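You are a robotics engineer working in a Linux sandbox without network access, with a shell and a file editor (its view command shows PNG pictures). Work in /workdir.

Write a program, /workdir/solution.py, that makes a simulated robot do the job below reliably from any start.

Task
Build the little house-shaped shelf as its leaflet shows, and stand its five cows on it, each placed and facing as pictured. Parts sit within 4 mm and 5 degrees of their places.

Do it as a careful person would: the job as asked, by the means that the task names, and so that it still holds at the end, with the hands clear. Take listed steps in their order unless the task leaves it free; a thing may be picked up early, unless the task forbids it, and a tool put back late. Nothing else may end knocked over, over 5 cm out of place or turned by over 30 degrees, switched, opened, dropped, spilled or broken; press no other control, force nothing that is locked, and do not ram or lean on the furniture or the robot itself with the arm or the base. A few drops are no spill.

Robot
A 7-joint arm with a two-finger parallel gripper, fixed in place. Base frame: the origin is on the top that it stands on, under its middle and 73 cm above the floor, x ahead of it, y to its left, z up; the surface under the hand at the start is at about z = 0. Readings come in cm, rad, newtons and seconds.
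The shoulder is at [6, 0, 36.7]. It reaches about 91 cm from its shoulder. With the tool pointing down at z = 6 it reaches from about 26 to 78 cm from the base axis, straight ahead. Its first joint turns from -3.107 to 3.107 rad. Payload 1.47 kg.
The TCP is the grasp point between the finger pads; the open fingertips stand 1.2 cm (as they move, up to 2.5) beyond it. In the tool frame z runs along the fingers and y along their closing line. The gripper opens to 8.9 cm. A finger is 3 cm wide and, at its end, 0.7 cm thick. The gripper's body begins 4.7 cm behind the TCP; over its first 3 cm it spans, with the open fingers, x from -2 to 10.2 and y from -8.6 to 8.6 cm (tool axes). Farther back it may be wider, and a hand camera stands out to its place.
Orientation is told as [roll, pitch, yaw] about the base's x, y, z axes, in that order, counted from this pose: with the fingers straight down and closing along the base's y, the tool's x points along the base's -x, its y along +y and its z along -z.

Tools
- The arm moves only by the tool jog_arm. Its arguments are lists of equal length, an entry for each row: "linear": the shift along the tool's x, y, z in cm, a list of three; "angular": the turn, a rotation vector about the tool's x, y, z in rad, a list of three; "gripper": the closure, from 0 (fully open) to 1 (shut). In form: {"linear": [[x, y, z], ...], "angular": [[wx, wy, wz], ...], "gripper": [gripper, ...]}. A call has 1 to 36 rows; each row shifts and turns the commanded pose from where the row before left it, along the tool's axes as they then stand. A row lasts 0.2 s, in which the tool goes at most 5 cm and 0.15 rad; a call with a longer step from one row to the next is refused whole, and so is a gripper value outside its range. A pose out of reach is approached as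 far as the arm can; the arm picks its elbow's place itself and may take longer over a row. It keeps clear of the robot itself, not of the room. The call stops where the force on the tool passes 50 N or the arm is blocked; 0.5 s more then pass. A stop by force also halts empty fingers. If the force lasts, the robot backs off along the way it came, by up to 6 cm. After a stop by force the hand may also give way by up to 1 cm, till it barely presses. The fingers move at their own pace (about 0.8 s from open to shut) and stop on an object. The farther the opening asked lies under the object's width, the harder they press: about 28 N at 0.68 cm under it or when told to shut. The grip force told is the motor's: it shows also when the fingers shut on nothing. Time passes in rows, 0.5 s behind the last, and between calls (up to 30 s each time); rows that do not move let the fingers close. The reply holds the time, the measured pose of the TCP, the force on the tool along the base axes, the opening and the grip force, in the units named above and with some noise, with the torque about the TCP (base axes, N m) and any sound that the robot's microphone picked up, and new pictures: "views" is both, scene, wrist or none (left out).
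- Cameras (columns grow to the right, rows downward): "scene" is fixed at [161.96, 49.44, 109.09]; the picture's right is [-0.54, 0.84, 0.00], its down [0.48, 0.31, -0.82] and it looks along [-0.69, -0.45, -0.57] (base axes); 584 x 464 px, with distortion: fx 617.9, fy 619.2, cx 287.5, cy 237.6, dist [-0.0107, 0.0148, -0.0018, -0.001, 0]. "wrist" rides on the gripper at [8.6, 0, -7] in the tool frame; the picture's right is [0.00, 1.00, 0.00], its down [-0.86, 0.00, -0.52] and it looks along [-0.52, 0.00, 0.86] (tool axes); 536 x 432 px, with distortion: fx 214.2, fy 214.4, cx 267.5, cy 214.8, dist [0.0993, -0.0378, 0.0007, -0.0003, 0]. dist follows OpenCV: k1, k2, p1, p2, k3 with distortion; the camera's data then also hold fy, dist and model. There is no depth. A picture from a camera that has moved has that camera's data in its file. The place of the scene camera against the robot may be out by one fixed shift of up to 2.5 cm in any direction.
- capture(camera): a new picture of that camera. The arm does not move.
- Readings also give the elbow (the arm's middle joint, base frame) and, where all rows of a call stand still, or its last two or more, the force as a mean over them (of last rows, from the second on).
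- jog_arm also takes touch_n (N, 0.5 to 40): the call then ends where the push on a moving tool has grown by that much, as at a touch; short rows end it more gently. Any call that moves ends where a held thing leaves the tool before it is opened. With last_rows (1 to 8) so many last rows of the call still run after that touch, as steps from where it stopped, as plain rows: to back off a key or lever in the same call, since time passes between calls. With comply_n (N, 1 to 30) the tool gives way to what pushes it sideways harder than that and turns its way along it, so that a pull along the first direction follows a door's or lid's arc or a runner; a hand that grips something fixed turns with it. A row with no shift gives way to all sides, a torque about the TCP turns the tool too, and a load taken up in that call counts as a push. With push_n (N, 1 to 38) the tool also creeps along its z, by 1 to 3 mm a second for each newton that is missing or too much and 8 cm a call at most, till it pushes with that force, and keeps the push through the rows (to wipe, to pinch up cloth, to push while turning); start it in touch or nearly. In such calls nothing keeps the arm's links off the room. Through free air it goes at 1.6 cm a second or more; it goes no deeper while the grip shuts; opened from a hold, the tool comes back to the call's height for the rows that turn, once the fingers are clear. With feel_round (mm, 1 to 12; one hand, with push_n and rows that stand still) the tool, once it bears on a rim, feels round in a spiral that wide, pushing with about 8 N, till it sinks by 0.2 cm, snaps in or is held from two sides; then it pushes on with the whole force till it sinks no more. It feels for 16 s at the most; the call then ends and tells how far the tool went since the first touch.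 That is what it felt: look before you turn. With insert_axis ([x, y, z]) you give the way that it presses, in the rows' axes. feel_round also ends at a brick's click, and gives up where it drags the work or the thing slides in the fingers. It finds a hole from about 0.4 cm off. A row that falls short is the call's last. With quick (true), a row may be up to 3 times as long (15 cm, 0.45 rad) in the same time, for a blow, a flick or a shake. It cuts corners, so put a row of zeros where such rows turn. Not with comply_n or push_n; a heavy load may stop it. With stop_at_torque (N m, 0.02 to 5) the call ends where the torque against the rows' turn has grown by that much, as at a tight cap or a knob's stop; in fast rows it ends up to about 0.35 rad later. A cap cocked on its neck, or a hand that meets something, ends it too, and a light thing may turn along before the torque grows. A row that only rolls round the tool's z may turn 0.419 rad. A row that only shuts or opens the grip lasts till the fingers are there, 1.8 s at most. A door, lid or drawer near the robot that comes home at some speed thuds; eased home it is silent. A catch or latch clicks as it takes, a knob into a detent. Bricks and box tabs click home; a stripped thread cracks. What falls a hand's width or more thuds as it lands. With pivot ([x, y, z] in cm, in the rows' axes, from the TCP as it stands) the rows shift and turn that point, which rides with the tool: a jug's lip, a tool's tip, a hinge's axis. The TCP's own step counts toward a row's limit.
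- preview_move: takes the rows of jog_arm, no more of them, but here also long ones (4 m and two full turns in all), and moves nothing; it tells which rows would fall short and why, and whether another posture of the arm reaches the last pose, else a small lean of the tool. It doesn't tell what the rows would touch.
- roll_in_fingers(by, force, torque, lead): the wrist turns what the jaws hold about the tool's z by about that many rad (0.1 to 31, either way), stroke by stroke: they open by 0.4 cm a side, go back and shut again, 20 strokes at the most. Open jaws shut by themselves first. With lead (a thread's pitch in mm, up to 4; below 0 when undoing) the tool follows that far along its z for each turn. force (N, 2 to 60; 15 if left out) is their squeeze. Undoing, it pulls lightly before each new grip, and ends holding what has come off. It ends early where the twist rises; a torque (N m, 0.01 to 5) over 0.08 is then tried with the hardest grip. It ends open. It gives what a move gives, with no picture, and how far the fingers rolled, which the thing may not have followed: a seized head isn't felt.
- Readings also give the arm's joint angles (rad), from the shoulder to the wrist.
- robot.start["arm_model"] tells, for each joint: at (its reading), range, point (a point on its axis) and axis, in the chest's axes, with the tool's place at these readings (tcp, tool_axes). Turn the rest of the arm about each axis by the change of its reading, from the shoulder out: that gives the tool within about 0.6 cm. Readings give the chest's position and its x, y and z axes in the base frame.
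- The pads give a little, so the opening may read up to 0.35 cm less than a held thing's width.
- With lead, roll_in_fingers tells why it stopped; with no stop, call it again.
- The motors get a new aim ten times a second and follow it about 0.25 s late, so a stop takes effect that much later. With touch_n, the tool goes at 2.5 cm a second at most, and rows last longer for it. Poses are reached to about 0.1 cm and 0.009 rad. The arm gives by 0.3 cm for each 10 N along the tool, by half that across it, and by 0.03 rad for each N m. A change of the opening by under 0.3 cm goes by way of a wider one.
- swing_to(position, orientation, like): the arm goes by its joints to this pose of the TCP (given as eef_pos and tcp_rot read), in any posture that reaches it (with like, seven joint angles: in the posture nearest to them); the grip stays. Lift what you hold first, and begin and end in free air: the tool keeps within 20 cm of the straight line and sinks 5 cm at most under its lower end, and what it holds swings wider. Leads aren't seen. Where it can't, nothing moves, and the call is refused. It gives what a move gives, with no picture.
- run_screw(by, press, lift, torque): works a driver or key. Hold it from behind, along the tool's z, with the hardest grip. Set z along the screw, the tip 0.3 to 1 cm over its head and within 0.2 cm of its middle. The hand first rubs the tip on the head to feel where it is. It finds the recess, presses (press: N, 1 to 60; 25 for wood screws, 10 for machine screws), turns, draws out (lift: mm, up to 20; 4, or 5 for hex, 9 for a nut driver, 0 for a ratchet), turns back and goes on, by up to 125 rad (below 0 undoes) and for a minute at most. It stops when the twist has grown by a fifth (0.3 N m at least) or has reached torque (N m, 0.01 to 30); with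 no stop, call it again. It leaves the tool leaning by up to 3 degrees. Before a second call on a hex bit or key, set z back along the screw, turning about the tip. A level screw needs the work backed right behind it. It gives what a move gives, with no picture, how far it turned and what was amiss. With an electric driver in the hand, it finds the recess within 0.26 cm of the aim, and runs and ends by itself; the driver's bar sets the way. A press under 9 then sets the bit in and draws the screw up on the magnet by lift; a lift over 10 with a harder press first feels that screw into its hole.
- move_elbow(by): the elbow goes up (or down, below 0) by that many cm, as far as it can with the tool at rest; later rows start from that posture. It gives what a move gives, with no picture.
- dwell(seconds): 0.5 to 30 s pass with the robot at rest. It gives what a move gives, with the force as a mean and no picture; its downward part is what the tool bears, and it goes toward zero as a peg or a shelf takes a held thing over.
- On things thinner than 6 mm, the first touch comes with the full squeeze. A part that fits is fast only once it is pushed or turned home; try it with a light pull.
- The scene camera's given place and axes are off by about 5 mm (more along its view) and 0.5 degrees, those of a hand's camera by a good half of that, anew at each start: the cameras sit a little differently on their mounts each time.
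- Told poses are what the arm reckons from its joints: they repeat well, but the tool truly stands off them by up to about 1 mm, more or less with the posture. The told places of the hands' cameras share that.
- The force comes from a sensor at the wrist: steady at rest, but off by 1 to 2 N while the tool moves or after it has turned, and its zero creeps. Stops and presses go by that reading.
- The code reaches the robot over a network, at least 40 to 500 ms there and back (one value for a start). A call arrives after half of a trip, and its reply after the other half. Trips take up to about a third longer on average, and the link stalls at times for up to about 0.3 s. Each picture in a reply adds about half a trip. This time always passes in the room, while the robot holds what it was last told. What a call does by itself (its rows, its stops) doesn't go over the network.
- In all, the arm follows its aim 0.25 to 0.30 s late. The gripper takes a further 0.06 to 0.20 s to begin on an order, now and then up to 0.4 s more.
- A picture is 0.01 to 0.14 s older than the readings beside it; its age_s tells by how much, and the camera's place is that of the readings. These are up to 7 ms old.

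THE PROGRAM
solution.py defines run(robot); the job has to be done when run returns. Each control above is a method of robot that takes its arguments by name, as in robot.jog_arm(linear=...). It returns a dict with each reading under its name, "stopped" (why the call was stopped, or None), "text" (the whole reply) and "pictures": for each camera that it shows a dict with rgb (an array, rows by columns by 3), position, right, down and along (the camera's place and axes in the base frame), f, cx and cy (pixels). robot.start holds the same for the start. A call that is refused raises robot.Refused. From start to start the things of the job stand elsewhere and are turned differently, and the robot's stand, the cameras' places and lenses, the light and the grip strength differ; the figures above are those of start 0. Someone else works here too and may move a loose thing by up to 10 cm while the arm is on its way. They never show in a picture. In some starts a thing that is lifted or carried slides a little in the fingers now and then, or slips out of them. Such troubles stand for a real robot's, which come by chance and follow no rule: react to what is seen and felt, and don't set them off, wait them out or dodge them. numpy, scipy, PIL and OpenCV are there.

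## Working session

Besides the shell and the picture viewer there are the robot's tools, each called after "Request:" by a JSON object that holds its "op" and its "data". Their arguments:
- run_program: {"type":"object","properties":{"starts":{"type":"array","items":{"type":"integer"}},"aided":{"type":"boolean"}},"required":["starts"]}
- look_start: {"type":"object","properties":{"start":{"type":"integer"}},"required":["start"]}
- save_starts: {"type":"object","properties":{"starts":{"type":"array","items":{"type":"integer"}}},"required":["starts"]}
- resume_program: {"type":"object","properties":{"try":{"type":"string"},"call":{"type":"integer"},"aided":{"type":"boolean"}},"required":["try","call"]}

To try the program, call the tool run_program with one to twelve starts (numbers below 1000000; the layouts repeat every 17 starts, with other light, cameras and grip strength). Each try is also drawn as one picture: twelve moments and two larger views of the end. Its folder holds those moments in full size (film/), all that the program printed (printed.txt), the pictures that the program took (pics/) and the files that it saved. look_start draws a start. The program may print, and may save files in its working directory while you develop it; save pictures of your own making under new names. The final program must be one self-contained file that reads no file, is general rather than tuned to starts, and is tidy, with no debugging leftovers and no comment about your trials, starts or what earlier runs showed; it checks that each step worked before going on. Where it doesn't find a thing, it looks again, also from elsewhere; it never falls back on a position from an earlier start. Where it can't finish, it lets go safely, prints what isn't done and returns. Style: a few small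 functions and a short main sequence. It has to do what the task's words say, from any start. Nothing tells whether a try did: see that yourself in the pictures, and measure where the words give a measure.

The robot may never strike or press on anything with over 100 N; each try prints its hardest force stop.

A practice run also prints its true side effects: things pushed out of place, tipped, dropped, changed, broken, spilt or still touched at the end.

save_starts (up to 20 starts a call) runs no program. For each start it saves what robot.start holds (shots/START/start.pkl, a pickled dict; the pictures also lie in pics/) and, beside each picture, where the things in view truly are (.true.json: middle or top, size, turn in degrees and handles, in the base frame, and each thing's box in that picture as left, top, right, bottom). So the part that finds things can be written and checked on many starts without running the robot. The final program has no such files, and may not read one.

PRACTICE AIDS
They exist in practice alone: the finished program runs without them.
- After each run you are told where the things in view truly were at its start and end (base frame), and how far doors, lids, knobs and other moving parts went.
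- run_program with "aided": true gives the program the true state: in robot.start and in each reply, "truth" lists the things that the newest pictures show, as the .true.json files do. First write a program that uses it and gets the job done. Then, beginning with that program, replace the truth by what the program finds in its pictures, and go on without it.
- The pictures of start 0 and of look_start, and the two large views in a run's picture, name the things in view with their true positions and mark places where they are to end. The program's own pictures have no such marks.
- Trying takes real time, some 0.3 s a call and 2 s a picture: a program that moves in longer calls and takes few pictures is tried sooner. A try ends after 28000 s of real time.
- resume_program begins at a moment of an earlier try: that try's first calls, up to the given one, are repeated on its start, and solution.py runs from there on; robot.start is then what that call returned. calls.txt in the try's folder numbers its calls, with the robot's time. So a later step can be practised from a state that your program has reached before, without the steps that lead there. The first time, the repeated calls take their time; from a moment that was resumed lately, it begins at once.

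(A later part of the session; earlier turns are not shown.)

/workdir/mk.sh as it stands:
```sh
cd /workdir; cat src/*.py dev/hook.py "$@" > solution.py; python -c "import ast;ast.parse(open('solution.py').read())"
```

Request:
{"op": "run_program", "data": {"starts": [117,52,97,90,45,47,58,60,63,55,84,88], "aided": true}}

```text
start 117: the program ran to its end; ended at 75 s after 24 calls; force stops 0; side effects: none; picture: runs/024_start117/film.png
truly, at the start (base frame, cm): green plinth middle [54.0, -32.4, 1.1], turned 175.0 degrees; grooved side board middle [82.3, -16.8, 1.7], turned 60.0 degrees; grooved side board middle [74.5, -12.3, 1.7], turned 60.0 degrees; pointed back slat middle [34.6, -20.9, 1.3], turned -178.0 degrees; pointed back slat middle [27.9, -21.1, 1.3], turned -178.0 degrees; pointed back slat middle [21.2, -21.3, 1.3], turned -178.0 degrees; sliding shelf board middle [57.6, -10.2, 0.5], turned 52.0 degrees; slotted top board middle [75.7, -43.5, 0.5], turned -175.0 degrees; gable roof middle [27.0, -41.8, 5.6], turned 174.0 degrees; little black cow middle [21.1, -52.1, 2.4], turned -102.0 degrees; little pink cow middle [84.1, -30.3, 2.4], turned 107.0 degrees; little brown cow middle [46.8, -45.0, 2.4], turned -26.0 degrees; little white cow middle [56.0, -44.6, 2.4], turned 97.0 degrees; little yellow cow middle [60.9, -42.4, 2.4], turned 95.0 degrees; pine batten frame middle [27.9, -20.8, 0.5], turned -178.0 degrees
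truly, at the end (base frame, cm): green plinth middle [54.0, -32.4, 1.1], turned 175.0 degrees; grooved side board middle [82.3, -16.8, 1.7], turned 60.0 degrees; grooved side board middle [74.5, -12.3, 1.7], turned 60.0 degrees; pointed back slat middle [34.6, -20.9, 1.3], turned -178.0 degrees; pointed back slat middle [27.9, -21.1, 1.3], turned -178.0 degrees; pointed back slat middle [21.2, -21.3, 1.3], turned -178.0 degrees; sliding shelf board middle [57.6, -10.2, 0.5], turned 52.0 degrees; slotted top board middle [75.7, -43.5, 0.5], turned -175.0 degrees; gable roof middle [27.0, -41.8, 5.6], turned 174.0 degrees; little black cow middle [21.1, -52.1, 2.4], turned -102.0 degrees; little pink cow middle [84.1, -30.3, 2.4], turned 107.0 degrees; little brown cow middle [46.8, -45.0, 2.4], turned -26.0 degrees; little white cow middle [56.0, -44.6, 2.4], turned 97.0 degrees; little yellow cow middle [60.9, -42.4, 2.4], turned 95.0 degrees; cow shelf leaflet middle [54.2, -60.5, 13.3], turned -179.0 degrees; pine batten frame middle [27.9, -20.8, 0.5], turned -178.0 degrees

start 52: the program ran to its end; ended at 76 s after 25 calls; force stops 0; side effects: none; picture: runs/024_start52/film.png
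truly, at the start (base frame, cm): green plinth middle [35.3, -31.2, 1.1], turned 178.0 degrees; grooved side board middle [62.3, -15.1, 1.7], turned 101.0 degrees; grooved side board middle [53.5, -16.8, 1.7], turned 101.0 degrees; pointed back slat middle [13.4, -26.2, 1.3], turned 159.0 degrees; pointed back slat middle [7.1, -23.8, 1.3], turned 159.0 degrees; pointed back slat middle [0.9, -21.4, 1.3], turned 159.0 degrees; sliding shelf board middle [33.7, -10.2, 0.5], turned 146.0 degrees; slotted top board middle [67.3, -35.2, 0.5], turned 163.0 degrees; gable roof middle [8.7, -45.4, 5.6], turned -179.0 degrees; little black cow middle [51.5, -39.6, 2.4], turned 62.0 degrees; little pink cow middle [60.2, -46.5, 2.4], turned -165.0 degrees; little brown cow middle [40.1, -22.3, 2.4], turned 7.0 degrees; little white cow middle [35.7, -44.7, 2.4], turned 109.0 degrees; little yellow cow middle [44.3, -43.5, 2.4], turned 170.0 degrees; pine batten frame middle [57.9, -15.8, 0.5], turned -169.0 degrees
truly, at the end (base frame, cm): green plinth middle [35.3, -31.2, 1.1], turned 178.0 degrees; grooved side board middle [62.3, -15.1, 1.7], turned 101.0 degrees; grooved side board middle [53.5, -16.8, 1.7], turned 101.0 degrees; pointed back slat middle [13.4, -26.2, 1.3], turned 159.0 degrees; pointed back slat middle [7.1, -23.8, 1.3], turned 159.0 degrees; pointed back slat middle [0.9, -21.4, 1.3], turned 159.0 degrees; sliding shelf board middle [33.7, -10.2, 0.5], turned 146.0 degrees; slotted top board middle [67.3, -35.2, 0.5], turned 163.0 degrees; gable roof middle [8.7, -45.4, 5.6], turned -179.0 degrees; little black cow middle [51.5, -39.6, 2.4], turned 62.0 degrees; little pink cow middle [60.2, -46.5, 2.4], turned -165.0 degrees; little brown cow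 middle [40.1, -22.3, 2.4], turned 7.0 degrees; little white cow middle [35.7, -44.7, 2.4], turned 109.0 degrees; little yellow cow middle [44.3, -43.5, 2.4], turned 170.0 degrees; cow shelf leaflet middle [35.1, -60.3, 13.3], turned -179.0 degrees; pine batten frame middle [57.9, -15.8, 0.5], turned -169.0 degrees

start 97: the program ran to its end; ended at 75 s after 24 calls; force stops 0; side effects: none; picture: runs/024_start97/film.png
truly, at the start (base frame, cm): green plinth middle [49.1, -31.8, 1.1], turned 179.0 degrees; grooved side board middle [81.8, -22.3, 1.7], turned 90.0 degrees; grooved side board middle [72.8, -22.3, 1.7], turned 90.0 degrees; pointed back slat middle [31.8, -23.4, 1.3], turned 164.0 degrees; pointed back slat middle [25.4, -21.6, 1.3], turned 164.0 degrees; pointed back slat middle [18.9, -19.8, 1.3], turned 164.0 degrees; sliding shelf board middle [55.5, -20.3, 0.5], turned 179.0 degrees; slotted top board middle [76.2, -40.5, 0.5], turned 154.0 degrees; gable roof middle [19.0, -53.8, 5.6], turned -84.0 degrees; little black cow middle [26.8, -42.8, 2.4], turned 89.0 degrees; little pink cow middle [60.4, -42.5, 2.4], turned 90.0 degrees; little brown cow middle [45.9, -11.7, 2.4], turned -125.0 degrees; little white cow middle [54.3, -41.6, 2.4], turned 143.0 degrees; little yellow cow middle [32.8, -37.2, 2.4], turned -77.0 degrees; pine batten frame middle [25.4, -21.3, 0.5], turned 164.0 degrees
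truly, at the end (base frame, cm): green plinth middle [49.1, -31.8, 1.1], turned 179.0 degrees; grooved side board middle [81.8, -22.3, 1.7], turned 90.0 degrees; grooved side board middle [72.8, -22.3, 1.7], turned 90.0 degrees; pointed back slat middle [31.8, -23.4, 1.3], turned 164.0 degrees; pointed back slat middle [25.4, -21.6, 1.3], turned 164.0 degrees; pointed back slat middle [18.9, -19.8, 1.3], turned 164.0 degrees; sliding shelf board middle [55.5, -20.3, 0.5], turned 179.0 degrees; slotted top board middle [76.2, -40.5, 0.5], turned 154.0 degrees; gable roof middle [19.0, -53.8, 5.6], turned -84.0 degrees; little black cow middle [26.8, -42.8, 2.4], turned 89.0 degrees; little pink cow middle [60.4, -42.5, 2.4], turned 90.0 degrees; little brown cow middle [45.9, -11.7, 2.4], turned -125.0 degrees; little white cow middle [54.3, -41.6, 2.4], turned 143.0 degrees; little yellow cow middle [32.8, -37.2, 2.4], turned -77.0 degrees; cow shelf leaflet middle [50.4, -60.0, 13.3], turned 177.0 degrees; pine batten frame middle [25.4, -21.3, 0.5], turned 164.0 degrees

start 90: the program ran to its end; ended at 79 s after 25 calls; force stops 0; side effects: none; picture: runs/024_start90/film.png
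truly, at the start (base frame, cm): green plinth middle [40.8, -29.1, 1.1], turned -175.0 degrees; grooved side board middle [71.2, -25.9, 1.7], turned 107.0 degrees; grooved side board middle [62.6, -28.5, 1.7], turned 107.0 degrees; pointed back slat middle [18.9, -21.6, 1.3], turned -169.0 degrees; pointed back slat middle [12.3, -22.9, 1.3], turned -169.0 degrees; pointed back slat middle [5.7, -24.1, 1.3], turned -169.0 degrees; sliding shelf board middle [39.0, -12.4, 0.5], turned -40.0 degrees; slotted top board middle [62.2, -46.2, 0.5], turned 175.0 degrees; gable roof middle [8.4, -42.4, 5.6], turned 179.0 degrees; little black cow middle [35.8, -46.1, 2.4], turned -92.0 degrees; little pink cow middle [44.6, -42.1, 2.4], turned 16.0 degrees; little brown cow middle [27.6, -41.4, 2.4], turned 108.0 degrees; little white cow middle [34.9, -39.3, 2.4], turned -5.0 degrees; little yellow cow middle [53.5, -13.6, 2.4], turned -62.0 degrees; pine batten frame middle [12.3, -22.6, 0.5], turned -169.0 degrees; pine batten frame middle [66.9, -27.0, 0.5], turned -163.0 degrees
truly, at the end (base frame, cm): green plinth middle [40.8, -29.1, 1.1], turned -175.0 degrees; grooved side board middle [71.2, -25.9, 1.7], turned 107.0 degrees; grooved side board middle [62.6, -28.5, 1.7], turned 107.0 degrees; pointed back slat middle [18.9, -21.6, 1.3], turned -169.0 degrees; pointed back slat middle [12.3, -22.9, 1.3], turned -169.0 degrees; pointed back slat middle [5.7, -24.1, 1.3], turned -169.0 degrees; sliding shelf board middle [39.0, -12.4, 0.5], turned -40.0 degrees; slotted top board middle [62.2, -46.2, 0.5], turned 175.0 degrees; gable roof middle [8.4, -42.4, 5.6], turned 179.0 degrees; little black cow middle [35.8, -46.1, 2.4], turned -92.0 degrees; little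 pink cow middle [44.6, -42.1, 2.4], turned 16.0 degrees; little brown cow middle [27.6, -41.4, 2.4], turned 108.0 degrees; little white cow middle [34.9, -39.3, 2.4], turned -5.0 degrees; little yellow cow middle [53.5, -13.6, 2.4], turned -62.0 degrees; pine batten frame middle [66.9, -27.0, 0.5], turned -163.0 degrees; cow shelf leaflet middle [48.7, -61.5, 13.3], turned 180.0 degrees

start 45: the program ran to its end; ended at 152 s after 64 calls; force stops 0; side effects: none; picture: runs/024_start45/film.png
truly, at the start (base frame, cm): green plinth middle [40.2, 29.3, 1.1], turned 10.0 degrees; grooved side board middle [11.8, 28.7, 1.7], turned -95.0 degrees; grooved side board middle [20.8, 27.9, 1.7], turned -95.0 degrees; pointed back slat middle [60.8, 23.4, 1.3], turned -7.0 degrees; pointed back slat middle [67.5, 22.6, 1.3], turned -7.0 degrees; pointed back slat middle [74.1, 21.7, 1.3], turned -7.0 degrees; sliding shelf board middle [43.3, 8.4, 0.5], turned 42.0 degrees; slotted top board middle [-1.3, 28.0, 0.5], turned 90.0 degrees; gable roof middle [66.2, 45.5, 5.6], turned -3.0 degrees; little black cow middle [41.4, 42.5, 2.4], turned -63.0 degrees; little pink cow middle [26.4, 45.6, 2.4], turned -71.0 degrees; little brown cow middle [50.2, 41.0, 2.4], turned -109.0 degrees; little white cow middle [33.4, 40.8, 2.4], turned 98.0 degrees; little yellow cow middle [33.7, 47.5, 2.4], turned 24.0 degrees; pine batten frame middle [16.3, 28.1, 0.5], turned -5.0 degrees; cow shelf leaflet middle [39.5, 60.9, 13.3], turned 0.0 degrees
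truly, at the end (base frame, cm): green plinth middle [40.2, 29.3, 1.1], turned 10.0 degrees; grooved side board middle [20.8, 27.9, 1.7], turned -95.0 degrees; pointed back slat middle [60.8, 23.4, 1.3], turned -7.0 degrees; pointed back slat middle [67.5, 22.6, 1.3], turned -7.0 degrees; pointed back slat middle [74.1, 21.7, 1.3], turned -7.0 degrees; sliding shelf board middle [43.3, 8.4, 0.5], turned 42.0 degrees; slotted top board middle [-1.3, 28.0, 0.5], turned 90.0 degrees; gable roof middle [66.2, 45.5, 5.6], turned -3.0 degrees; little black cow middle [41.4, 42.5, 2.4], turned -63.0 degrees; little pink cow middle [26.4, 45.6, 2.4], turned -71.0 degrees; little brown cow middle [50.2, 41.0, 2.4], turned -109.0 degrees; little white cow middle [33.4, 40.8, 2.4], turned 98.0 degrees; little yellow cow middle [33.7, 47.5, 2.4], turned 24.0 degrees; pine batten frame middle [67.4, 22.3, 0.5], turned -7.0 degrees

start 47: the program ran to its end; ended at 90 s after 30 calls; force stops 0; side effects: none; picture: runs/024_start47/film.png
truly, at the start (base frame, cm): green plinth middle [41.6, -6.2, 1.1], turned -134.0 degrees; grooved side board middle [23.6, 9.0, 1.7], turned -128.0 degrees; grooved side board middle [30.6, 3.4, 1.7], turned -128.0 degrees; pointed back slat middle [52.9, -29.7, 1.3], turned -30.0 degrees; pointed back slat middle [58.7, -33.0, 1.3], turned -30.0 degrees; pointed back slat middle [64.5, -36.4, 1.3], turned -30.0 degrees; sliding shelf board middle [44.7, -19.2, 0.5], turned 56.0 degrees; slotted top board middle [40.5, 17.5, 0.5], turned -50.0 degrees; gable roof middle [78.0, -16.1, 5.6], turned 129.0 degrees; little black cow middle [63.0, 1.9, 2.4], turned -119.0 degrees; little pink cow middle [53.8, -9.4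, 2.4], turned 163.0 degrees; little brown cow middle [63.3, -5.8, 2.4], turned -130.0 degrees; little white cow middle [46.7, 27.8, 2.4], turned 153.0 degrees; little yellow cow middle [55.7, 5.8, 2.4], turned 153.0 degrees; cow shelf leaflet middle [71.0, 15.1, 13.3], turned -45.0 degrees; pine batten frame middle [27.0, 6.1, 0.5], turned -38.0 degrees
truly, at the end (base frame, cm): green plinth middle [41.6, -6.2, 1.1], turned -134.0 degrees; grooved side board middle [23.6, 9.0, 1.7], turned -128.0 degrees; grooved side board middle [30.6, 3.4, 1.7], turned -128.0 degrees; pointed back slat middle [52.9, -29.7, 1.3], turned -30.0 degrees; pointed back slat middle [58.7, -33.0, 1.3], turned -30.0 degrees; pointed back slat middle [64.5, -36.4, 1.3], turned -30.0 degrees; sliding shelf board middle [44.7, -19.2, 0.5], turned 56.0 degrees; slotted top board middle [40.5, 17.5, 0.5], turned -50.0 degrees; gable roof middle [78.0, -16.1, 5.6], turned 129.0 degrees; little black cow middle [63.0, 1.9, 2.4], turned -119.0 degrees; little pink cow middle [53.8, -9.4, 2.4], turned 163.0 degrees; little brown cow middle [63.3, -5.8, 2.4], turned -130.0 degrees; little white cow middle [46.7, 27.8, 2.4], turned 153.0 degrees; little yellow cow middle [55.7, 5.8, 2.4], turned 153.0 degrees; pine batten frame middle [27.0, 6.1, 0.5], turned -38.0 degrees; pine batten frame middle [58.6, -33.3, 0.5], turned -30.0 degrees

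start 58: the program ran to its end; ended at 84 s after 28 calls; force stops 0; side effects: none; picture: runs/024_start58/film.png
truly, at the start (base frame, cm): green plinth middle [28.6, -31.0, 1.1], turned -94.0 degrees; grooved side board middle [26.6, -4.1, 1.7], turned 174.0 degrees; grooved side board middle [25.7, -13.1, 1.7], turned 174.0 degrees; pointed back slat middle [28.4, -49.5, 1.3], turned -106.0 degrees; pointed back slat middle [26.5, -56.0, 1.3], turned -106.0 degrees; pointed back slat middle [24.6, -62.4, 1.3], turned -106.0 degrees; sliding shelf board middle [12.7, -32.0, 0.5], turned 74.0 degrees; slotted top board middle [42.3, -6.0, 0.5], turned -94.0 degrees; gable roof middle [42.6, -60.5, 5.6], turned -89.0 degrees; little black cow middle [40.4, -32.4, 2.4], turned 36.0 degrees; little pink cow middle [40.1, -20.7, 2.4], turned 8.0 degrees; little brown cow middle [54.2, -55.2, 2.4], turned 57.0 degrees; little white cow middle [50.7, 0.5, 2.4], turned -62.0 degrees; little yellow cow middle [21.8, 8.4, 2.4], turned -170.0 degrees; cow shelf leaflet middle [58.1, -29.1, 13.3], turned -90.0 degrees; pine batten frame middle [26.0, -8.6, 0.5], turned -96.0 degrees
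truly, at the end (base frame, cm): green plinth middle [28.6, -31.0, 1.1], turned -94.0 degrees; grooved side board middle [26.6, -4.1, 1.7], turned 174.0 degrees; grooved side board middle [25.7, -13.1, 1.7], turned 174.0 degrees; pointed back slat middle [28.4, -49.5, 1.3], turned -106.0 degrees; pointed back slat middle [26.5, -56.0, 1.3], turned -106.0 degrees; pointed back slat middle [24.6, -62.4, 1.3], turned -106.0 degrees; sliding shelf board middle [12.7, -32.0, 0.5], turned 74.0 degrees; slotted top board middle [42.3, -6.0, 0.5], turned -94.0 degrees; gable roof middle [42.6, -60.5, 5.6], turned -89.0 degrees; little black cow middle [40.4, -32.4, 2.4], turned 36.0 degrees; little pink cow middle [40.1, -20.7, 2.4], turned 8.0 degrees; little brown cow middle [54.2, -55.2, 2.4], turned 57.0 degrees; little yellow cow middle [21.8, 8.4, 2.4], turned -170.0 degrees; pine batten frame middle [26.2, -55.9, 0.5], turned -106.0 degrees; pine batten frame middle [26.0, -8.6, 0.5], turned -96.0 degrees; cow shelf leaflet middle [58.1, -29.1, 13.3], turned -90.0 degrees

start 60: the program ran to its end; ended at 87 s after 28 calls; force stops 0; side effects: none; picture: runs/024_start60/film.png
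truly, at the start (base frame, cm): green plinth middle [31.1, -39.4, 1.1], turned -91.0 degrees; grooved side board middle [26.1, -7.8, 1.7], turned 180.0 degrees; grooved side board middle [26.1, -16.8, 1.7], turned 180.0 degrees; pointed back slat middle [19.9, -58.9, 1.3], turned -108.0 degrees; pointed back slat middle [17.8, -65.3, 1.3], turned -108.0 degrees; pointed back slat middle [15.7, -71.6, 1.3], turned -108.0 degrees; sliding shelf board middle [19.9, -41.5, 0.5], turned -92.0 degrees; slotted top board middle [46.6, -9.1, 0.5], turned 89.0 degrees; gable roof middle [42.9, -72.6, 5.6], turned 105.0 degrees; little black cow middle [39.8, -46.9, 2.4], turned -105.0 degrees; little pink cow middle [36.0, -24.0, 2.4], turned -162.0 degrees; little brown cow middle [38.5, -56.2, 2.4], turned -14.0 degrees; little white cow middle [44.9, -38.4, 2.4], turned 75.0 degrees; little yellow cow middle [11.4, -31.4, 2.4], turned -124.0 degrees; pine batten frame middle [17.6, -65.2, 0.5], turned -108.0 degrees
truly, at the end (base frame, cm): green plinth middle [31.1, -39.4, 1.1], turned -91.0 degrees; grooved side board middle [26.1, -7.8, 1.7], turned 180.0 degrees; grooved side board middle [26.1, -16.8, 1.7], turned 180.0 degrees; pointed back slat middle [19.9, -58.9, 1.3], turned -108.0 degrees; pointed back slat middle [17.8, -65.3, 1.3], turned -108.0 degrees; pointed back slat middle [15.7, -71.6, 1.3], turned -108.0 degrees; sliding shelf board middle [19.9, -41.5, 0.5], turned -92.0 degrees; slotted top board middle [46.6, -9.1, 0.5], turned 89.0 degrees; gable roof middle [42.9, -72.6, 5.6], turned 105.0 degrees; little black cow middle [39.8, -46.9, 2.4], turned -105.0 degrees; little pink cow middle [36.0, -24.0, 2.4], turned -162.0 degrees; little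 brown cow middle [38.5, -56.2, 2.4], turned -14.0 degrees; little white cow middle [44.9, -38.4, 2.4], turned 75.0 degrees; little yellow cow middle [11.4, -31.4, 2.4], turned -124.0 degrees; cow shelf leaflet middle [60.9, -39.5, 13.3], turned -90.0 degrees; pine batten frame middle [17.6, -65.2, 0.5], turned -108.0 degrees

start 63: the program ran to its end; ended at 78 s after 25 calls; force stops 0; side effects: none; picture: runs/024_start63/film.png
truly, at the start (base frame, cm): green plinth middle [49.1, -31.8, 1.1], turned 179.0 degrees; grooved side board middle [81.8, -22.3, 1.7], turned 90.0 degrees; grooved side board middle [72.8, -22.3, 1.7], turned 90.0 degrees; pointed back slat middle [31.8, -23.4, 1.3], turned 164.0 degrees; pointed back slat middle [25.4, -21.6, 1.3], turned 164.0 degrees; pointed back slat middle [18.9, -19.8, 1.3], turned 164.0 degrees; sliding shelf board middle [55.5, -20.3, 0.5], turned 179.0 degrees; slotted top board middle [76.2, -40.5, 0.5], turned 154.0 degrees; gable roof middle [19.0, -53.8, 5.6], turned -84.0 degrees; little black cow middle [26.8, -42.8, 2.4], turned 89.0 degrees; little pink cow middle [60.4, -42.5, 2.4], turned 90.0 degrees; little brown cow middle [45.9, -11.7, 2.4], turned -125.0 degrees; little white cow middle [54.3, -41.6, 2.4], turned 143.0 degrees; little yellow cow middle [32.8, -37.2, 2.4], turned -77.0 degrees; pine batten frame middle [25.4, -21.3, 0.5], turned 164.0 degrees; pine batten frame middle [77.4, -22.1, 0.5], turned 180.0 degrees
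truly, at the end (base frame, cm): green plinth middle [49.1, -31.8, 1.1], turned 179.0 degrees; grooved side board middle [81.8, -22.3, 1.7], turned 90.0 degrees; grooved side board middle [72.8, -22.3, 1.7], turned 90.0 degrees; pointed back slat middle [31.8, -23.4, 1.3], turned 164.0 degrees; pointed back slat middle [25.4, -21.6, 1.3], turned 164.0 degrees; pointed back slat middle [18.9, -19.8, 1.3], turned 164.0 degrees; sliding shelf board middle [55.5, -20.3, 0.5], turned 179.0 degrees; slotted top board middle [76.2, -40.5, 0.5], turned 154.0 degrees; gable roof middle [19.0, -53.8, 5.6], turned -84.0 degrees; little black cow middle [26.8, -42.8, 2.4], turned 89.0 degrees; little pink cow middle [60.4, -42.5, 2.4], turned 90.0 degrees; little brown cow middle [45.9, -11.7, 2.4], turned -125.0 degrees; little white cow middle [54.3, -41.6, 2.4], turned 143.0 degrees; little yellow cow middle [32.8, -37.2, 2.4], turned -77.0 degrees; cow shelf leaflet middle [50.4, -60.0, 13.3], turned 177.0 degrees; pine batten frame middle [25.4, -21.3, 0.5], turned 164.0 degrees

start 55: the program ran to its end; ended at 82 s after 25 calls; force stops 0; side effects: none; picture: runs/024_start55/film.png
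truly, at the start (base frame, cm): green plinth middle [49.0, -25.3, 1.1], turned -178.0 degrees; grooved side board middle [81.9, -17.7, 1.7], turned 84.0 degrees; grooved side board middle [73.0, -16.8, 1.7], turned 84.0 degrees; pointed back slat middle [31.1, -24.4, 1.3], turned 174.0 degrees; pointed back slat middle [24.4, -23.7, 1.3], turned 174.0 degrees; pointed back slat middle [17.7, -23.1, 1.3], turned 174.0 degrees; sliding shelf board middle [42.1, -5.7, 0.5], turned 31.0 degrees; slotted top board middle [78.0, -34.3, 0.5], turned 177.0 degrees; gable roof middle [18.9, -48.6, 5.6], turned 90.0 degrees; little black cow middle [45.7, -34.8, 2.4], turned 91.0 degrees; little pink cow middle [64.1, -36.5, 2.4], turned 94.0 degrees; little brown cow middle [59.1, -13.2, 2.4], turned -13.0 degrees; little white cow middle [55.2, -37.6, 2.4], turned 91.0 degrees; little yellow cow middle [39.1, -37.4, 2.4], turned -174.0 degrees; pine batten frame middle [24.4, -23.4, 0.5], turned 174.0 degrees; pine batten frame middle [77.4, -17.1, 0.5], turned 174.0 degrees
truly, at the end (base frame, cm): green plinth middle [49.0, -25.3, 1.1], turned -178.0 degrees; grooved side board middle [81.9, -17.7, 1.7], turned 84.0 degrees; grooved side board middle [73.0, -16.8, 1.7], turned 84.0 degrees; pointed back slat middle [31.1, -24.4, 1.3], turned 174.0 degrees; pointed back slat middle [24.4, -23.7, 1.3], turned 174.0 degrees; pointed back slat middle [17.7, -23.1, 1.3], turned 174.0 degrees; sliding shelf board middle [42.1, -5.7, 0.5], turned 31.0 degrees; slotted top board middle [78.0, -34.3, 0.5], turned 177.0 degrees; gable roof middle [18.9, -48.6, 5.6], turned 90.0 degrees; little black cow middle [45.7, -34.8, 2.4], turned 91.0 degrees; little pink cow middle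 [64.1, -36.5, 2.4], turned 94.0 degrees; little brown cow middle [59.1, -13.2, 2.4], turned -13.0 degrees; little white cow middle [55.2, -37.6, 2.4], turned 91.0 degrees; little yellow cow middle [39.1, -37.4, 2.4], turned -174.0 degrees; cow shelf leaflet middle [55.7, -52.0, 13.3], turned -179.0 degrees; pine batten frame middle [24.4, -23.4, 0.5], turned 174.0 degrees

start 84: the program ran to its end; ended at 86 s after 25 calls; force stops 0; side effects: none; picture: runs/024_start84/film.png
truly, at the start (base frame, cm): green plinth middle [45.5, -25.5, 1.1], turned -180.0 degrees; grooved side board middle [76.4, -14.2, 1.7], turned 112.0 degrees; grooved side board middle [68.0, -17.6, 1.7], turned 112.0 degrees; pointed back slat middle [23.0, -18.2, 1.3], turned -171.0 degrees; pointed back slat middle [16.4, -19.3, 1.3], turned -171.0 degrees; pointed back slat middle [9.8, -20.4, 1.3], turned -171.0 degrees; sliding shelf board middle [50.3, -9.1, 0.5], turned -85.0 degrees; slotted top board middle [75.9, -33.5, 0.5], turned 173.0 degrees; gable roof middle [15.5, -36.2, 5.6], turned -3.0 degrees; little black cow middle [69.8, -42.6, 2.4], turned 110.0 degrees; little pink cow middle [60.1, -35.6, 2.4], turned 78.0 degrees; little brown cow middle [36.9, -40.9, 2.4], turned 136.0 degrees; little white cow middle [38.6, -34.6, 2.4], turned 8.0 degrees; little yellow cow middle [47.7, -40.7, 2.4], turned -136.0 degrees; pine batten frame middle [16.4, -19.0, 0.5], turned -171.0 degrees; starred arch middle [-6.0, -26.0, 3.2], turned -90.0 degrees
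truly, at the end (base frame, cm): green plinth middle [45.5, -25.5, 1.1], turned -180.0 degrees; grooved side board middle [76.4, -14.2, 1.7], turned 112.0 degrees; grooved side board middle [68.0, -17.6, 1.7], turned 112.0 degrees; pointed back slat middle [23.0, -18.2, 1.3], turned -171.0 degrees; pointed back slat middle [16.4, -19.3, 1.3], turned -171.0 degrees; pointed back slat middle [9.8, -20.4, 1.3], turned -171.0 degrees; sliding shelf board middle [50.3, -9.1, 0.5], turned -85.0 degrees; slotted top board middle [75.9, -33.5, 0.5], turned 173.0 degrees; gable roof middle [15.5, -36.2, 5.6], turned -3.0 degrees; little black cow middle [69.8, -42.6, 2.4], turned 110.0 degrees; little pink cow middle [60.1, -35.6, 2.4], turned 78.0 degrees; little brown cow middle [36.9, -40.9, 2.4], turned 136.0 degrees; little white cow middle [38.6, -34.6, 2.4], turned 8.0 degrees; little yellow cow middle [47.7, -40.7, 2.4], turned -136.0 degrees; cow shelf leaflet middle [43.1, -56.2, 13.3], turned 180.0 degrees; pine batten frame middle [72.1, -15.7, 0.5], turned -158.0 degrees

start 88: the program ran to its end; ended at 78 s after 25 calls; force stops 0; side effects: none; picture: runs/024_start88/film.png
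truly, at the start (base frame, cm): green plinth middle [44.6, -27.3, 1.1], turned -177.0 degrees; grooved side board middle [77.6, -17.1, 1.7], turned 103.0 degrees; grooved side board middle [68.8, -19.2, 1.7], turned 103.0 degrees; pointed back slat middle [25.3, -17.7, 1.3], turned -178.0 degrees; pointed back slat middle [18.6, -18.0, 1.3], turned -178.0 degrees; pointed back slat middle [11.9, -18.2, 1.3], turned -178.0 degrees; sliding shelf board middle [55.8, -6.7, 0.5], turned 88.0 degrees; slotted top board middle [74.9, -36.4, 0.5], turned -180.0 degrees; gable roof middle [20.7, -37.4, 5.6], turned -179.0 degrees; little black cow middle [38.1, -3.8, 2.4], turned -32.0 degrees; little pink cow middle [70.6, -45.5, 2.4], turned -150.0 degrees; little brown cow middle [36.5, -17.6, 2.4], turned -145.0 degrees; little white cow middle [37.3, -38.7, 2.4], turned 110.0 degrees; little yellow cow middle [46.3, -39.2, 2.4], turned 1.0 degrees; pine batten frame middle [73.2, -18.0, 0.5], turned -167.0 degrees; pine batten frame middle [18.6, -17.7, 0.5], turned -178.0 degrees
truly, at the end (base frame, cm): green plinth middle [44.6, -27.3, 1.1], turned -177.0 degrees; grooved side board middle [77.6, -17.1, 1.7], turned 103.0 degrees; grooved side board middle [68.8, -19.2, 1.7], turned 103.0 degrees; pointed back slat middle [25.3, -17.7, 1.3], turned -178.0 degrees; pointed back slat middle [18.6, -18.0, 1.3], turned -178.0 degrees; pointed back slat middle [11.9, -18.2, 1.3], turned -178.0 degrees; sliding shelf board middle [55.8, -6.7, 0.5], turned 88.0 degrees; slotted top board middle [74.9, -36.4, 0.5], turned -180.0 degrees; gable roof middle [20.7, -37.4, 5.6], turned -179.0 degrees; little black cow middle [38.1, -3.8, 2.4], turned -32.0 degrees;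 little pink cow middle [70.6, -45.5, 2.4], turned -150.0 degrees; little brown cow middle [36.5, -17.6, 2.4], turned -145.0 degrees; little white cow middle [37.3, -38.7, 2.4], turned 110.0 degrees; little yellow cow middle [46.3, -39.2, 2.4], turned 1.0 degrees; cow shelf leaflet middle [43.7, -53.9, 13.3], turned -179.0 degrees; pine batten frame middle [18.6, -17.7, 0.5], turned -178.0 degrees
```

```bash
cd /workdir && sh mk.sh && for s in 117 52 97 90 45 47 58 60 63 55 84 88; do echo -n "$s: "; grep SURVEY runs/024_start$s/log.txt | head -1 | grep -o "leafl[^|]*" | cut -c1-60; done; grep SURVEY runs/024_start45/log.txt | cut -c1-1200; cat runs/024_start45/printed.txt | head
```

```text
117: leafl', '(54.3 -60.6 0.0)'), ('roof', '(27.1 -41.9 -0.1)'), 
52: leafl', '(32.6 -63.1 -0.0)'), ('roof', '(8.7 -45.4 -0.0)'), 
97: leafl', '(50.6 -64.2 -0.0)'), ('roof', '(19.0 -53.8 -0.0)'),
90: leafl', '(48.9 -61.8 -0.0)'), ('roof', '(8.4 -42.4 -0.0)'), 
45: 47: leafl', '(70.8 15.1 0.1)'), ('roof', '(78.0 -16.0 -0.0)'), (
58: leafl', '(58.0 -28.9 0.1)'), ('roof', '(42.6 -60.6 -0.1)'), 
60: leafl', '(60.6 -39.4 0.0)'), ('roof', '(42.9 -72.6 -0.0)'), 
63: leafl', '(57.4 -62.9 0.0)'), ('roof', '(19.0 -53.8 -0.0)'), 
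55: leafl', '(55.7 -52.2 0.1)'), ('roof', '(18.8 -48.5 -0.0)'), 
84: leafl', '(58.6 26.2 -0.0)'), ('roof', '(15.5 -36.3 -0.0)'), 
88: leafl', '(59.3 26.3 0.0)'), ('roof', '(20.7 -37.3 -0.0)'), (
```

```bash
cd /workdir && cat src/a_geom.py src/b_arm.py
```

```text
"""Builds the house-shaped cow shelf in the order of its leaflet.

Parts are found by fitting their shapes to the hand camera's pictures. Lengths are in cm and
poses are 4 x 4 matrices. In the plinth's frame x is to the right, y to the back and z up.
"""
from collections import Counter, namedtuple
from contextlib import suppress
from functools import cache, cached_property
from itertools import compress, islice, product

import cv2
import numpy as np
from numpy.linalg import inv, norm
from scipy.ndimage import gaussian_filter, map_coordinates, maximum_filter1d
from scipy.optimize import least_squares
from scipy.spatial import ConvexHull, cKDTree
from scipy.spatial.transform import Rotation


class Setback(Exception):
    """A step did not go as planned."""


class Mishap(Setback):
    """A part slipped or was moved; the same plan may work the next time."""


# ---------------------------------------------------------------- geometry

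def pose(x=0, y=0, z=0, yaw=0, pitch=0, roll=0):
    return screw([x, y, z, *Rotation.from_euler("ZYX", [yaw, pitch, roll], degrees=True).as_rotvec()])


def screw(six):
    """The pose made of a shift and a rotation vector."""
    result = np.eye(4)
    result[:3, 3], result[:3, :3] = six[:3], Rotation.from_rotvec(six[3:6]).as_matrix()
    return result


def offset(a, b):
    """The shift and the rotation vector that lead from pose a to pose b, in a's axes."""
    step = inv(a) @ b
    return step[..., :3, 3], Rotation.from_matrix(step[..., :3, :3]).as_rotvec()


def near(a, b, cm, degrees):
    shift, turn = offset(a, b)
    return norm(shift) < cm and norm(turn) < np.radians(degrees)


def up(height, place):
    return pose(z=height) @ place


def level_shift(length, yaw):
    return pose(*length * pose(yaw=yaw)[:2, 0])


def apply(poses, points):
    return np.asarray(points) @ poses[..., :3, :3].swapaxes(-1, -2) + poses[..., None, :3, 3]


def box(xs, ys, zs):
    return list(product(xs, ys, zs))


def both(value):
    return -value, value


def prism(half_width, *profile):
    return [(x, y, z) for x, z in profile for y in both(half_width)]


def capsule(*spheres):
    rays = np.array([ray for ray in product(range(-2, 3), repeat=3) if 2 in np.abs(ray)])
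    return np.vstack([middle + radius * rays / norm(rays, axis=1)[:, None] for *middle, radius in spheres])


def mirrored(solids, signs):
    return solids + [np.multiply(solid, signs) for solid in solids]


def skin(solids, spacing):
    """Points all over the surface of some convex solids."""
    points = []
    for hull in map(ConvexHull, solids):
        for corners in hull.points[hull.simplices]:
            n = int(norm(np.ptp(corners, axis=0)) / spacing) + 1
            i, j = np.triu_indices(n + 1)
            points.append(np.c_[i, j - i, n - j] @ corners / n)
    points = np.vstack([*solids, *points])
    return points[np.unique(np.round(points / spacing), axis=0, return_index=True)[1]]


# ---------------------------------------------------------------- the hand and the kit

DOWN = pose(pitch=180)
OVER = pose(roll=180)
HAND_CAMERA = 8.6, 0, -7
ROBOT_PLATE = [box(both(14), (-12.7, 21.5), (6.5, 10))]
ROBOT_POLE = [box((-13, -8), (17.5, 22.5), (99, 100))]
WRIST_BEARING_AT_POLE = 1.9
FOREARM = skin([capsule((0, 0.3, 0, 3.9), (0, -6, 0, 3.9), (0, -6, -8, 3.9), (0, 0, -24, 4.5))], 0.8)


def fingertip(opening):
    """How far the fingers reach beyond the TCP."""
    return np.sqrt(5.7 ** 2 - (opening / 2 - 0.83) ** 2) - 3.2


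def hand_solids(opening):
    y, z = opening / 2, fingertip(opening)
    finger = [box(both(1.55), (y, y + 0.7), (z - 4.2, z - 0.2)) + box(both(1.35), (y, y + 0.7), [z]),
              box(both(0.8), (y, y + 1.5), (z - 4.7, z - 1.05)),
              box(both(1.45), (y + 0.65, y + 1.6), (z - 5.3, z - 4.2)) + box(both(1.9), (0.8, 1.8), [-7.9]),
              box(both(1), [y + 1.8], [z - 4.6]) + box(both(1), (1, 5.3), [-10])
              + box(both(1), [5.55 + 0.76 * y], (-3.55 - 0.76 * y, -4.5 - 0.76 * y))]
    body = [box(both(2.2), both(3.8), [-4.7]) + box(both(3.75), both(4), [-15.5]),
            box(both(4), both(4), (-24, -15.5)), box((-5.6, -3), both(2), (-12.4, -8.65))]
    camera = [prism(1.25, (8, -8.2), (10.2, -7), (11.3, -8.9), (9.2, -10.2)),
              prism(0.5, (3.3, -12.6), (8.4, -9.1), (9, -9.9), (3.9, -13.4))]
    return mirrored(finger, (1, -1, 1)) + body + camera


@cache
def hand_skin(opening):
    return skin(hand_solids(opening), 0.5)


@cache
def hand_faces(opening):
    return [ConvexHull(solid).equations for solid in hand_solids(opening)]


def room(tool, opening, points):
    """How far the hand stays from some points."""
    points = apply(inv(tool), points).T
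    return min((faces[:, :3] @ points + faces[:, 3:]).max(axis=0).min() for faces in hand_faces(opening))


class Grasp:
    """The tool's pose in a part's frame, the part's width between the pads, and how doubtful the hold is."""

    def __init__(self, tool, width, doubt):
        self.tool, self.width, self.doubt = tool, width, doubt


def grasps(width, spots, leans, rolls=(0,), frame=np.eye(4), turns=(0, 180), doubt=0):
    """Ways to pinch a part along the frame's y, the best first.

    The pads' lowest corner lies at a spot (x, z). The hand leans toward +x and rolls toward -y.
    At turn 0 the camera is on the side of -x.
    """
    return [Grasp(frame @ pose(roll=roll) @ pose(x, 0, z, pitch=lean) @ pose(-1.55 * np.sign(lean), 0, fingertip(width), turn) @ DOWN,
                  width, doubt + abs(roll) / 50) for turn, (x, z), lean, roll in product(turns, spots, leans, rolls)]


def board_grasps(xs, end, width, thickness, faces=(np.eye(4),)):
    """Ways to shift a board, however it lies: across a face at these xs, from an end, or by a long edge."""
    spots, result = [(x, 0.1 - thickness / 2) for x in xs], []
    for face in faces:
        result += grasps(width, spots, (0, 30, -30, 55, -55), frame=face)
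        result += grasps(width, [(x, thickness / 2 - 0.35) for x in xs], (0, 15, -15), frame=face, doubt=0.5)
        for roll in (10, 20, 32):
            result += grasps(width, [(x, 0.25 - thickness / 2 - width * roll / 120) for x in xs], (0, 25, -25), both(roll), face)
    for sign in (1, -1):
        result += grasps(width, [(0.9, -1.6), (-0.9, -1.6)], (15, -15), frame=pose(sign * end, pitch=sign * 90), doubt=0.3)
        result += grasps(thickness, [(0, -2.4)], [0], frame=pose(sign * end, pitch=sign * 90) @ pose(yaw=90), doubt=0.3)
        result += grasps(thickness, [(x, -1.4) for x in xs], (0, 30, -30), frame=pose(0, sign * width / 2, roll=-sign * 90))
    return result


class Kind:
    """A sort of part: its shape, how it may rest, the grasps to mount it and those to shift it."""

    def __init__(self, name, colours, solids, rests, firm=(), rough=(), cuts=()):
        self.name, self.colours, self.solids, self.rests = name, colours, solids, rests
        self.is_cow = name.endswith("cow")
        self.firm, self.rough, self.cuts = firm, rough, cuts

    @cached_property
    def skin(self):
        return skin(self.solids, 0.25)

    @cached_property
    def probes(self):
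        return np.random.default_rng(0).choice(self.skin, 120, replace=False)

    @cached_property
    def faces(self):
        return [ConvexHull(solid).equations for solid in self.solids]

    @cached_property
    def grasps(self):
        """The firm grasps, and the rough ones in which nothing but the pads meets the part."""
        return self.firm + [grasp for grasp in self.rough if room(grasp.tool, grasp.width + 1, self.skin[::2]) > 0.1
                            and room(grasp.tool, grasp.width - 0.8, self.skin[::2]) < -0.1]


def cow(colour, *patches):
    head = 1.39, 0, 1.39, 0.89
    legs = [capsule((hoof, 0.56, -1.95, 0.47), (hip, 0.43, -0.57, 0.6)) for hoof, hip in ((-1.64, -1.75), (0.89, 0.58))]
    solids = [capsule((-1.52, 0, -0.08, 1.03), (0.48, 0, -0.06, 0.96)), capsule((0.5, 0, 0.1, 0.7), head),
              capsule(head, (2.15, 0, 1.03, 0.54)), capsule(*[(1.4, y, 1.82, 0.15) for y in both(1.23)])]
    nose_to_rump = [Grasp(pose(0.1, 0, 0.47, pitch=-13) @ pose(yaw=90 + skew, pitch=angle)
                          @ pose(side * (1.55 - depth), 0, fingertip(5.3) - depth, turn) @ DOWN, 5.3, 0.6 + abs(skew) / 50)
                    for skew, depth, angles in ((0, 0.72, range(-180, 180, 5)), (23, 0.95, both(55)), (-23, 0.95, both(55)))
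                    for angle, side, turn in product(angles, (1, -1), (0, 180))]
    return Kind(colour + " cow", dict.fromkeys(("pink", *patches), 0.15) | {colour: 1}, solids + mirrored(legs, (1, -1, 1)),
                [pose(z=2.39)] + [pose(z=z, pitch=pitch, roll=sign * roll) for z, pitch, roll in ((1.2, -3, 86), (1.5, -17, 128)) for sign in (1, -1)],
                grasps(2, [(-0.6, -2)], [0]) + grasps(2, [(-0.45, -2)], [18]) + grasps(2, [(-0.65, -1.4), (-0.6, -1.25)], [27]) + grasps(2, [(-0.8, -1.2)], [32]),
                grasps(2, [(-1.8, -1.9)], (-20, -40))
                + [grasp for spot, leans in (((-0.6, -1.3), (0, 24)), ((-1.2, -1.1), [36]), ((-1.9, -1.3), (-10, -25, -40)))
                   for grasp in grasps(2, [spot], leans, (12, -12, 20, -20), doubt=0.2)] + nose_to_rump
                + grasps(2, [(-0.8, -0.5), (-1.6, 0.6)], (0, -20, 20), (0, 15, -15, 28, -28), OVER, doubt=0.4)
                + [grasp for roll in both(90) for grasp in grasps(3.4, [(-1.4, -1)], (0, 30, -30), frame=pose(z=-0.72, roll=roll), doubt=0.5)])


PLINTH = Kind("plinth", {"green": 1}, [box(both(11), both(4.7), (0, 2.2))], [pose()],
              cuts=[box((x - 0.54, x + 0.54), (-2.54, 1.54), [2.2]) for x in both(8.8)]
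              + [box((x - 1.84, x + 1.84), (2.61, 3.29), [2.2]) for x in (-5.2, 0, 5.2)])
SIDE = Kind("side board", {"green": 1},
            [box((-7.2, 6.6), both(2.8), (-0.7, 0.1)), box((-7.2, -0.85), both(2.8), both(0.7)),
             box((0.23, 6.6), both(2.8), both(0.7)),
             box((-8.68, -7.2), both(2), both(0.5)) + box([-8.8], both(1.88), both(0.38)),
             box((6.6, 8.5), both(1.1), both(0.5)) + box([8.8], both(0.8), both(0.2))],
            [pose(z=z, roll=roll) for roll in (0, 180) for z in (0.7, 1.7)],
            [grasp for frame in (pose(), OVER)
             for grasp in grasps(5.6, [(2, -0.62), (5.3, -0.62)], (45, 55, 35, 25), frame=frame, turns=[0])],
            board_grasps((-3, 2.5, -6, 5.5), 6.6, 5.6, 1.4, (pose(), OVER))
            + grasps(4, [(-9, -0.4)], [0], doubt=0.3) + grasps(2.2, [(8.4, -0.45)], [0], doubt=0.3),
            cuts=[box((-0.85, 0.23), both(2.8), [0.7])])
SLAT = Kind("slat", {"slat": 1, "black": 0.1, "white": 0.1}, [box((-8.8, 7.2), both(1.8), both(0.3)) + box([8.8], [0], both(0.3))],
            [pose(z=0.3), pose(z=1.3)],
            grasps(3.6, [(1.8, -0.7), (5.7, -0.7)], (45, 35, 55, 66), turns=[0])
            + grasps(3.6, [(1.8, -0.33), (5.7, -0.33)], (45, 35, 55), turns=[0], doubt=0.6),
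            board_grasps((-0.5, 4, -4.5, -8), 8.5, 3.6, 0.6))
SHELF = Kind("shelf board", {"green": 1},
             [box(both(8.65), both(2.55), both(0.5)) + box(both(8.4), both(2.82), both(0.35))], [pose(z=0.5)],
             grasps(5.6, [(0, -0.4)], (0, 12, -12, 25, -25)),
             board_grasps((0, 4, -4, 7, -7), 8.6, 5.6, 1))
TOP = Kind("top board", {"green": 1}, [box(both(10.4), both(2.8), both(0.5))], [pose(z=0.5)],
           grasps(5.6, [(2.6, -0.45), (-2.6, -0.45)], (42, -42)) + grasps(5.6, [(9, -0.4), (-9, -0.4)], [0]),
           board_grasps((0, 4, -4, 8, -8), 10.4, 5.6, 1),
           cuts=[box((x - 0.57, x + 0.57), both(1.16), [0.5]) for x in both(8.8)])
ROOF = Kind("roof", {"roof": 1},
            mirrored([prism(2.8, (0, 11.2), (0, 10), (11.5, 0.25), (12.1, 0.95)), box((7.5, 10.4), both(2.8), (0, 1.2))], (-1, 1, 1)),
            [pose(), pose(0, 5.6, 2.8, roll=90), pose(-4, 0, 8.55, pitch=139.7)],
            grasps(5.6, [(0, 8.2)], (0, 20, -20, 40, -40)),
            grasps(5.6, [(6, 3.5), (-6, 3.5)], (0, 30, -30))
            + [grasp for x, slope in ((4.5, -139.7), (-4.5, -40.3))
               for grasp in grasps(0.92, [(0, -0.2)], (45, 55, 35), frame=pose(x, 0, 6.8, pitch=slope, roll=-90))]
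            + [grasp for pitch in (60, -60, 100, -100) for grasp in grasps(5.6, [(0, -2.6)], (0, 20, -20), frame=pose(z=10.6, pitch=pitch), doubt=0.3)])
BLACK, WHITE = cow("black", "white", "slat"), cow("white", "black", "slat")
PINK, BROWN, YELLOW = cow("pink", "brown"), cow("brown", "white"), cow("yellow")
LEAFLET = Kind("leaflet", {"white": 1, "slat": 0.5}, [prism(21, (-9.65, 0), (3.85, 26.5), (4, 26.4), (-9.4, 0))], [pose()])
BATTENS = box((-4.4, -4.1, 3.6, 3.9), np.arange(-4.5, 4.6, 0.3), [0])
WALL = [box((12, 16), both(60), (59, 60))]

Fit = namedtuple("Fit", "lead_in axes depth caught aim stride tries room")
Step = namedtuple("Step", "kind homes fit")


def step(kind, fit, x, y, z, yaws, pitch=0):
    """A part's place on the plinth, in each of the turns that look alike."""
    return Step(kind, [pose(x, y, z, yaw, pitch) for yaw in yaws], fit)


# How a part goes in: from the lead-in point, against the z of the axes, and so deep. It is caught in its
# opening when only so much is left. The tries at the opening spread from the aim by the stride along x and y.
# Room is what the hand needs around it.
MORTISE = Fit((0, 0, 4.5), pose(), 1.6, 0.8, (0, 0), (0.12, 0.07), 16, 0.25)
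SLOT = Fit((0, 1, 3), pose(), 1.6, 0.8, (0, 0), (0.03, 0.05), 16, 0.1)
GROOVES = Fit((0, 0, 8), pose(roll=90), 5.6, 4.8, (0, 0.06), (0.07, 0.1), 8, 1)
TENONS = Fit((0, 0, 3.5), pose(), 2.2, 1.3, (0, 0), (0.15, 0.15), 7, 0.1)
TENON_ENDS = Fit((0, 0, 2.5), pose(), 1.2, 0.45, (0, 0), (0.15, 0.15), 8, 0.25)
STANDING = Fit((0, 0, 1.5), pose(), 0, 2, (0, 0), (0, 0), 0, 0.27)

STEPS = [step(SIDE, MORTISE, -8.8, -0.5, 9.4, [180], -90), step(SIDE, MORTISE, 8.8, -0.5, 9.4, [0], -90),
         step(BLACK, STANDING, -4, -0.5, 4.59, [0]), step(PINK, STANDING, 4, -0.5, 4.59, [180]),
         step(SHELF, GROOVES, 0, -0.5, 9.1, [0, 180]),
         *[step(SLAT, SLOT, x, 2.95, 9.4, [90, -90], -90) for x in (-5.2, 5.2, 0)],
         step(BROWN, STANDING, -4, -0.5, 11.95, [0]), step(WHITE, STANDING, 4, -0.5, 11.95, [180]),
         step(TOP, TENONS, 0, -0.5, 16.5, [0, 180]),
         step(YELLOW, STANDING, 0, -0.5, 19.39, [0]),
         step(ROOF, TENON_ENDS, 0, -0.5, 17, [0, 180])]


# ---------------------------------------------------------------- the arm

class Arm:
    """The robot's kinematics and its plain moves."""

    def __init__(self, robot):
        self.robot, self.reply, self.closure, self.held_width = robot, robot.start, 0.0, None
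        self.model = {key: np.array(robot.start["arm_model"][key], float) for key in ("at", "range", "axis", "point")}
        self.model["axis"] /= norm(self.model["axis"], axis=1)[:, None]
        self.model["point"] += robot.start["chest position"]
        self.first = self.aim = self.tool
        self.barred = []

    @property
    def tool(self):
        return pose(*self.reply["eef_pos"], *np.degrees(self.reply["tcp_rot"])[::-1]) @ DOWN

    @property
    def joints(self):
        return np.array(self.reply["joint angles"])

    @property
    def opening(self):
        return round(self.reply["width"], 1)

    def forward(self, postures):
        """The tool's poses, and the joints' axes and places, for some postures."""
        moved, axes, points = np.tile(np.eye(4), (len(postures), 1, 1)), [], []
        for axis, point, angles in zip(self.model["axis"], self.model["point"], (postures - self.model["at"]).T):
            axes.append(moved[:, :3, :3] @ axis)
            points.append(apply(moved, [point])[:, 0])
            moved[:, :3, :3] = moved[:, :3, :3] @ Rotation.from_rotvec(np.outer(angles, axis)).as_matrix()
            moved[:, :3, 3] = points[-1] - moved[:, :3, :3] @ point
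        return moved @ self.first, np.stack(axes, 1), np.stack(points, 1)

    def wrists(self, postures):
        """The forearm's poses for some postures."""
        _, axes, points = self.forward(postures)
        return np.stack([np.cross(axes[:, 5], axes[:, 4]), axes[:, 5], axes[:, 4], points[:, 5]], axis=2)

    def solve(self, goals, seed=None):
        """Postures for some poses of the tool, near the seed or elbow-up, and which of them get there with ease."""
        goals = np.array(goals)
        low, high = self.model["range"].T + [[0.1], [-0.1]]
        low[1:4], high[2:4] = (-0.9, -1.15, 0.55), (1.15, 2.9)
        postures, keenness = np.tile([0, 0.3, 0, 1.6, 0, 1.2, 0], (len(goals), 1)), np.array([1, 1, 0.4, 1, 0.7, 1, 1])
        wrist = apply(goals, [(0, 0, -24)])[:, 0] - self.model["point"][0]
        postures[:, 0] = bearings = np.arctan2(wrist[:, 1], wrist[:, 0])
        if seed is not None:
            postures[:] = seed
        for turn in range(48 if seed is None else 24):
            tools, axes, points = self.forward(postures)
            miss = np.c_[(goals - tools)[:, :3, 3] / 30, Rotation.from_matrix((goals @ inv(tools))[:, :3, :3]).as_rotvec()]
            if seed is None and turn in (0, 1, 2, 18):
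                postures[:, 6] = (postures[:, 6] + (miss[:, 3:] * axes[:, 6]).sum(axis=1) + np.pi) % (2 * np.pi) - np.pi
                continue
            ease = np.where((postures == low) | (postures == high), 0.05, keenness)
            slopes = np.dstack([np.cross(axes, tools[:, None, :3, 3] - points) / 30, axes]) * ease[..., None]
            change = (slopes @ np.linalg.solve(slopes.swapaxes(1, 2) @ slopes + 0.002 * np.eye(6), miss[..., None]))[..., 0] * ease
            postures += change / np.maximum(1, abs(change).max(axis=1) / 0.3)[:, None]
            bounded = 6 if seed is None and turn < 18 else 7
            postures[:, :bounded] = np.clip(postures, low, high)[:, :bounded]
        for barred in self.barred:
            miss[(norm((goals - barred)[:, :2, 3], axis=1) < 4) & (norm((goals - barred)[:, :3, :3], axis=(1, 2)) < 0.3)] = 1
        return postures, (abs(miss).max(axis=1) < 0.003) & (bearings < WRIST_BEARING_AT_POLE)

    def note(self, reply, aim):
        self.reply = reply
        self.aim = self.tool if reply["stopped"] or "out of reach" in reply["text"] else aim
        if self.held_width and ("left the tool" in (reply["stopped"] or "") or abs(self.opening - self.held_width) > 0.5):
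            self.held_width = None
            raise Mishap("the part slipped out of the fingers")

    def rows(self, poses, **options):
        """Goes through the poses, one a row. Returns why it stopped early, or None."""
        for first in range(0, len(poses), 36):
            batch = np.array([self.aim, *poses[first:first + 36]])
            shifts, turns = offset(batch[:-1], batch[1:])
            self.note(self.robot.jog_arm(linear=shifts.tolist(), angular=turns.tolist(),
                                         gripper=[self.closure] * len(shifts), **options), batch[-1])
            if self.reply["stopped"] or not near(self.aim, batch[-1], 1, 3):
                break
        return self.reply["stopped"]

    def swing(self, start, end):
        """Goes by the joints from one posture to another, in stages that keep it on that path."""
        stages = np.linspace(start, end, int(abs(end - start).max() / 1.2) + 2)
        for before, posture in zip(stages, stages[1:]):
            path = self.forward(np.linspace(before, posture, 30))[0]
            angles = Rotation.from_matrix((path[-1] @ inv(DOWN))[:3, :3]).as_euler("xyz")
            try:
                self.note(self.robot.swing_to(position=path[-1, :3, 3].tolist(), orientation=angles.tolist(), like=posture.tolist()), path[-1])
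            except self.robot.Refused:
                self.rows(path)
            if self.reply["stopped"]:
                raise Setback(self.reply["stopped"])

    def go(self, goal, pace=0.7, **options):
        """Goes straight to the goal through what should be free air. In longer rows the tool may stray from the line."""
        if not near(self.aim, goal, 0.01, 0.05) and self.line(goal, pace, **options):
            raise Setback(self.reply["stopped"])
        if not near(self.aim, goal, 1.2, 4):
            self.barred.append(goal)
            raise Setback("the arm falls short")

    def line(self, goal, pace, **options):
        """Goes straight to the goal at pace cm a row. Returns why it stopped early, or None."""
        six = np.r_[offset(self.aim, goal)]
        n = int(max(norm(six[:3]) / pace, norm(six[3:]) / 0.05)) + 1
        return self.rows([self.aim @ screw(six * (i + 1) / n) for i in range(n)], **options)

    def open(self, width):
        self.closure, self.held_width = float(np.clip(1 - width / 8.88, 0, 1)), None
        self.rows([self.aim] * 4)
```

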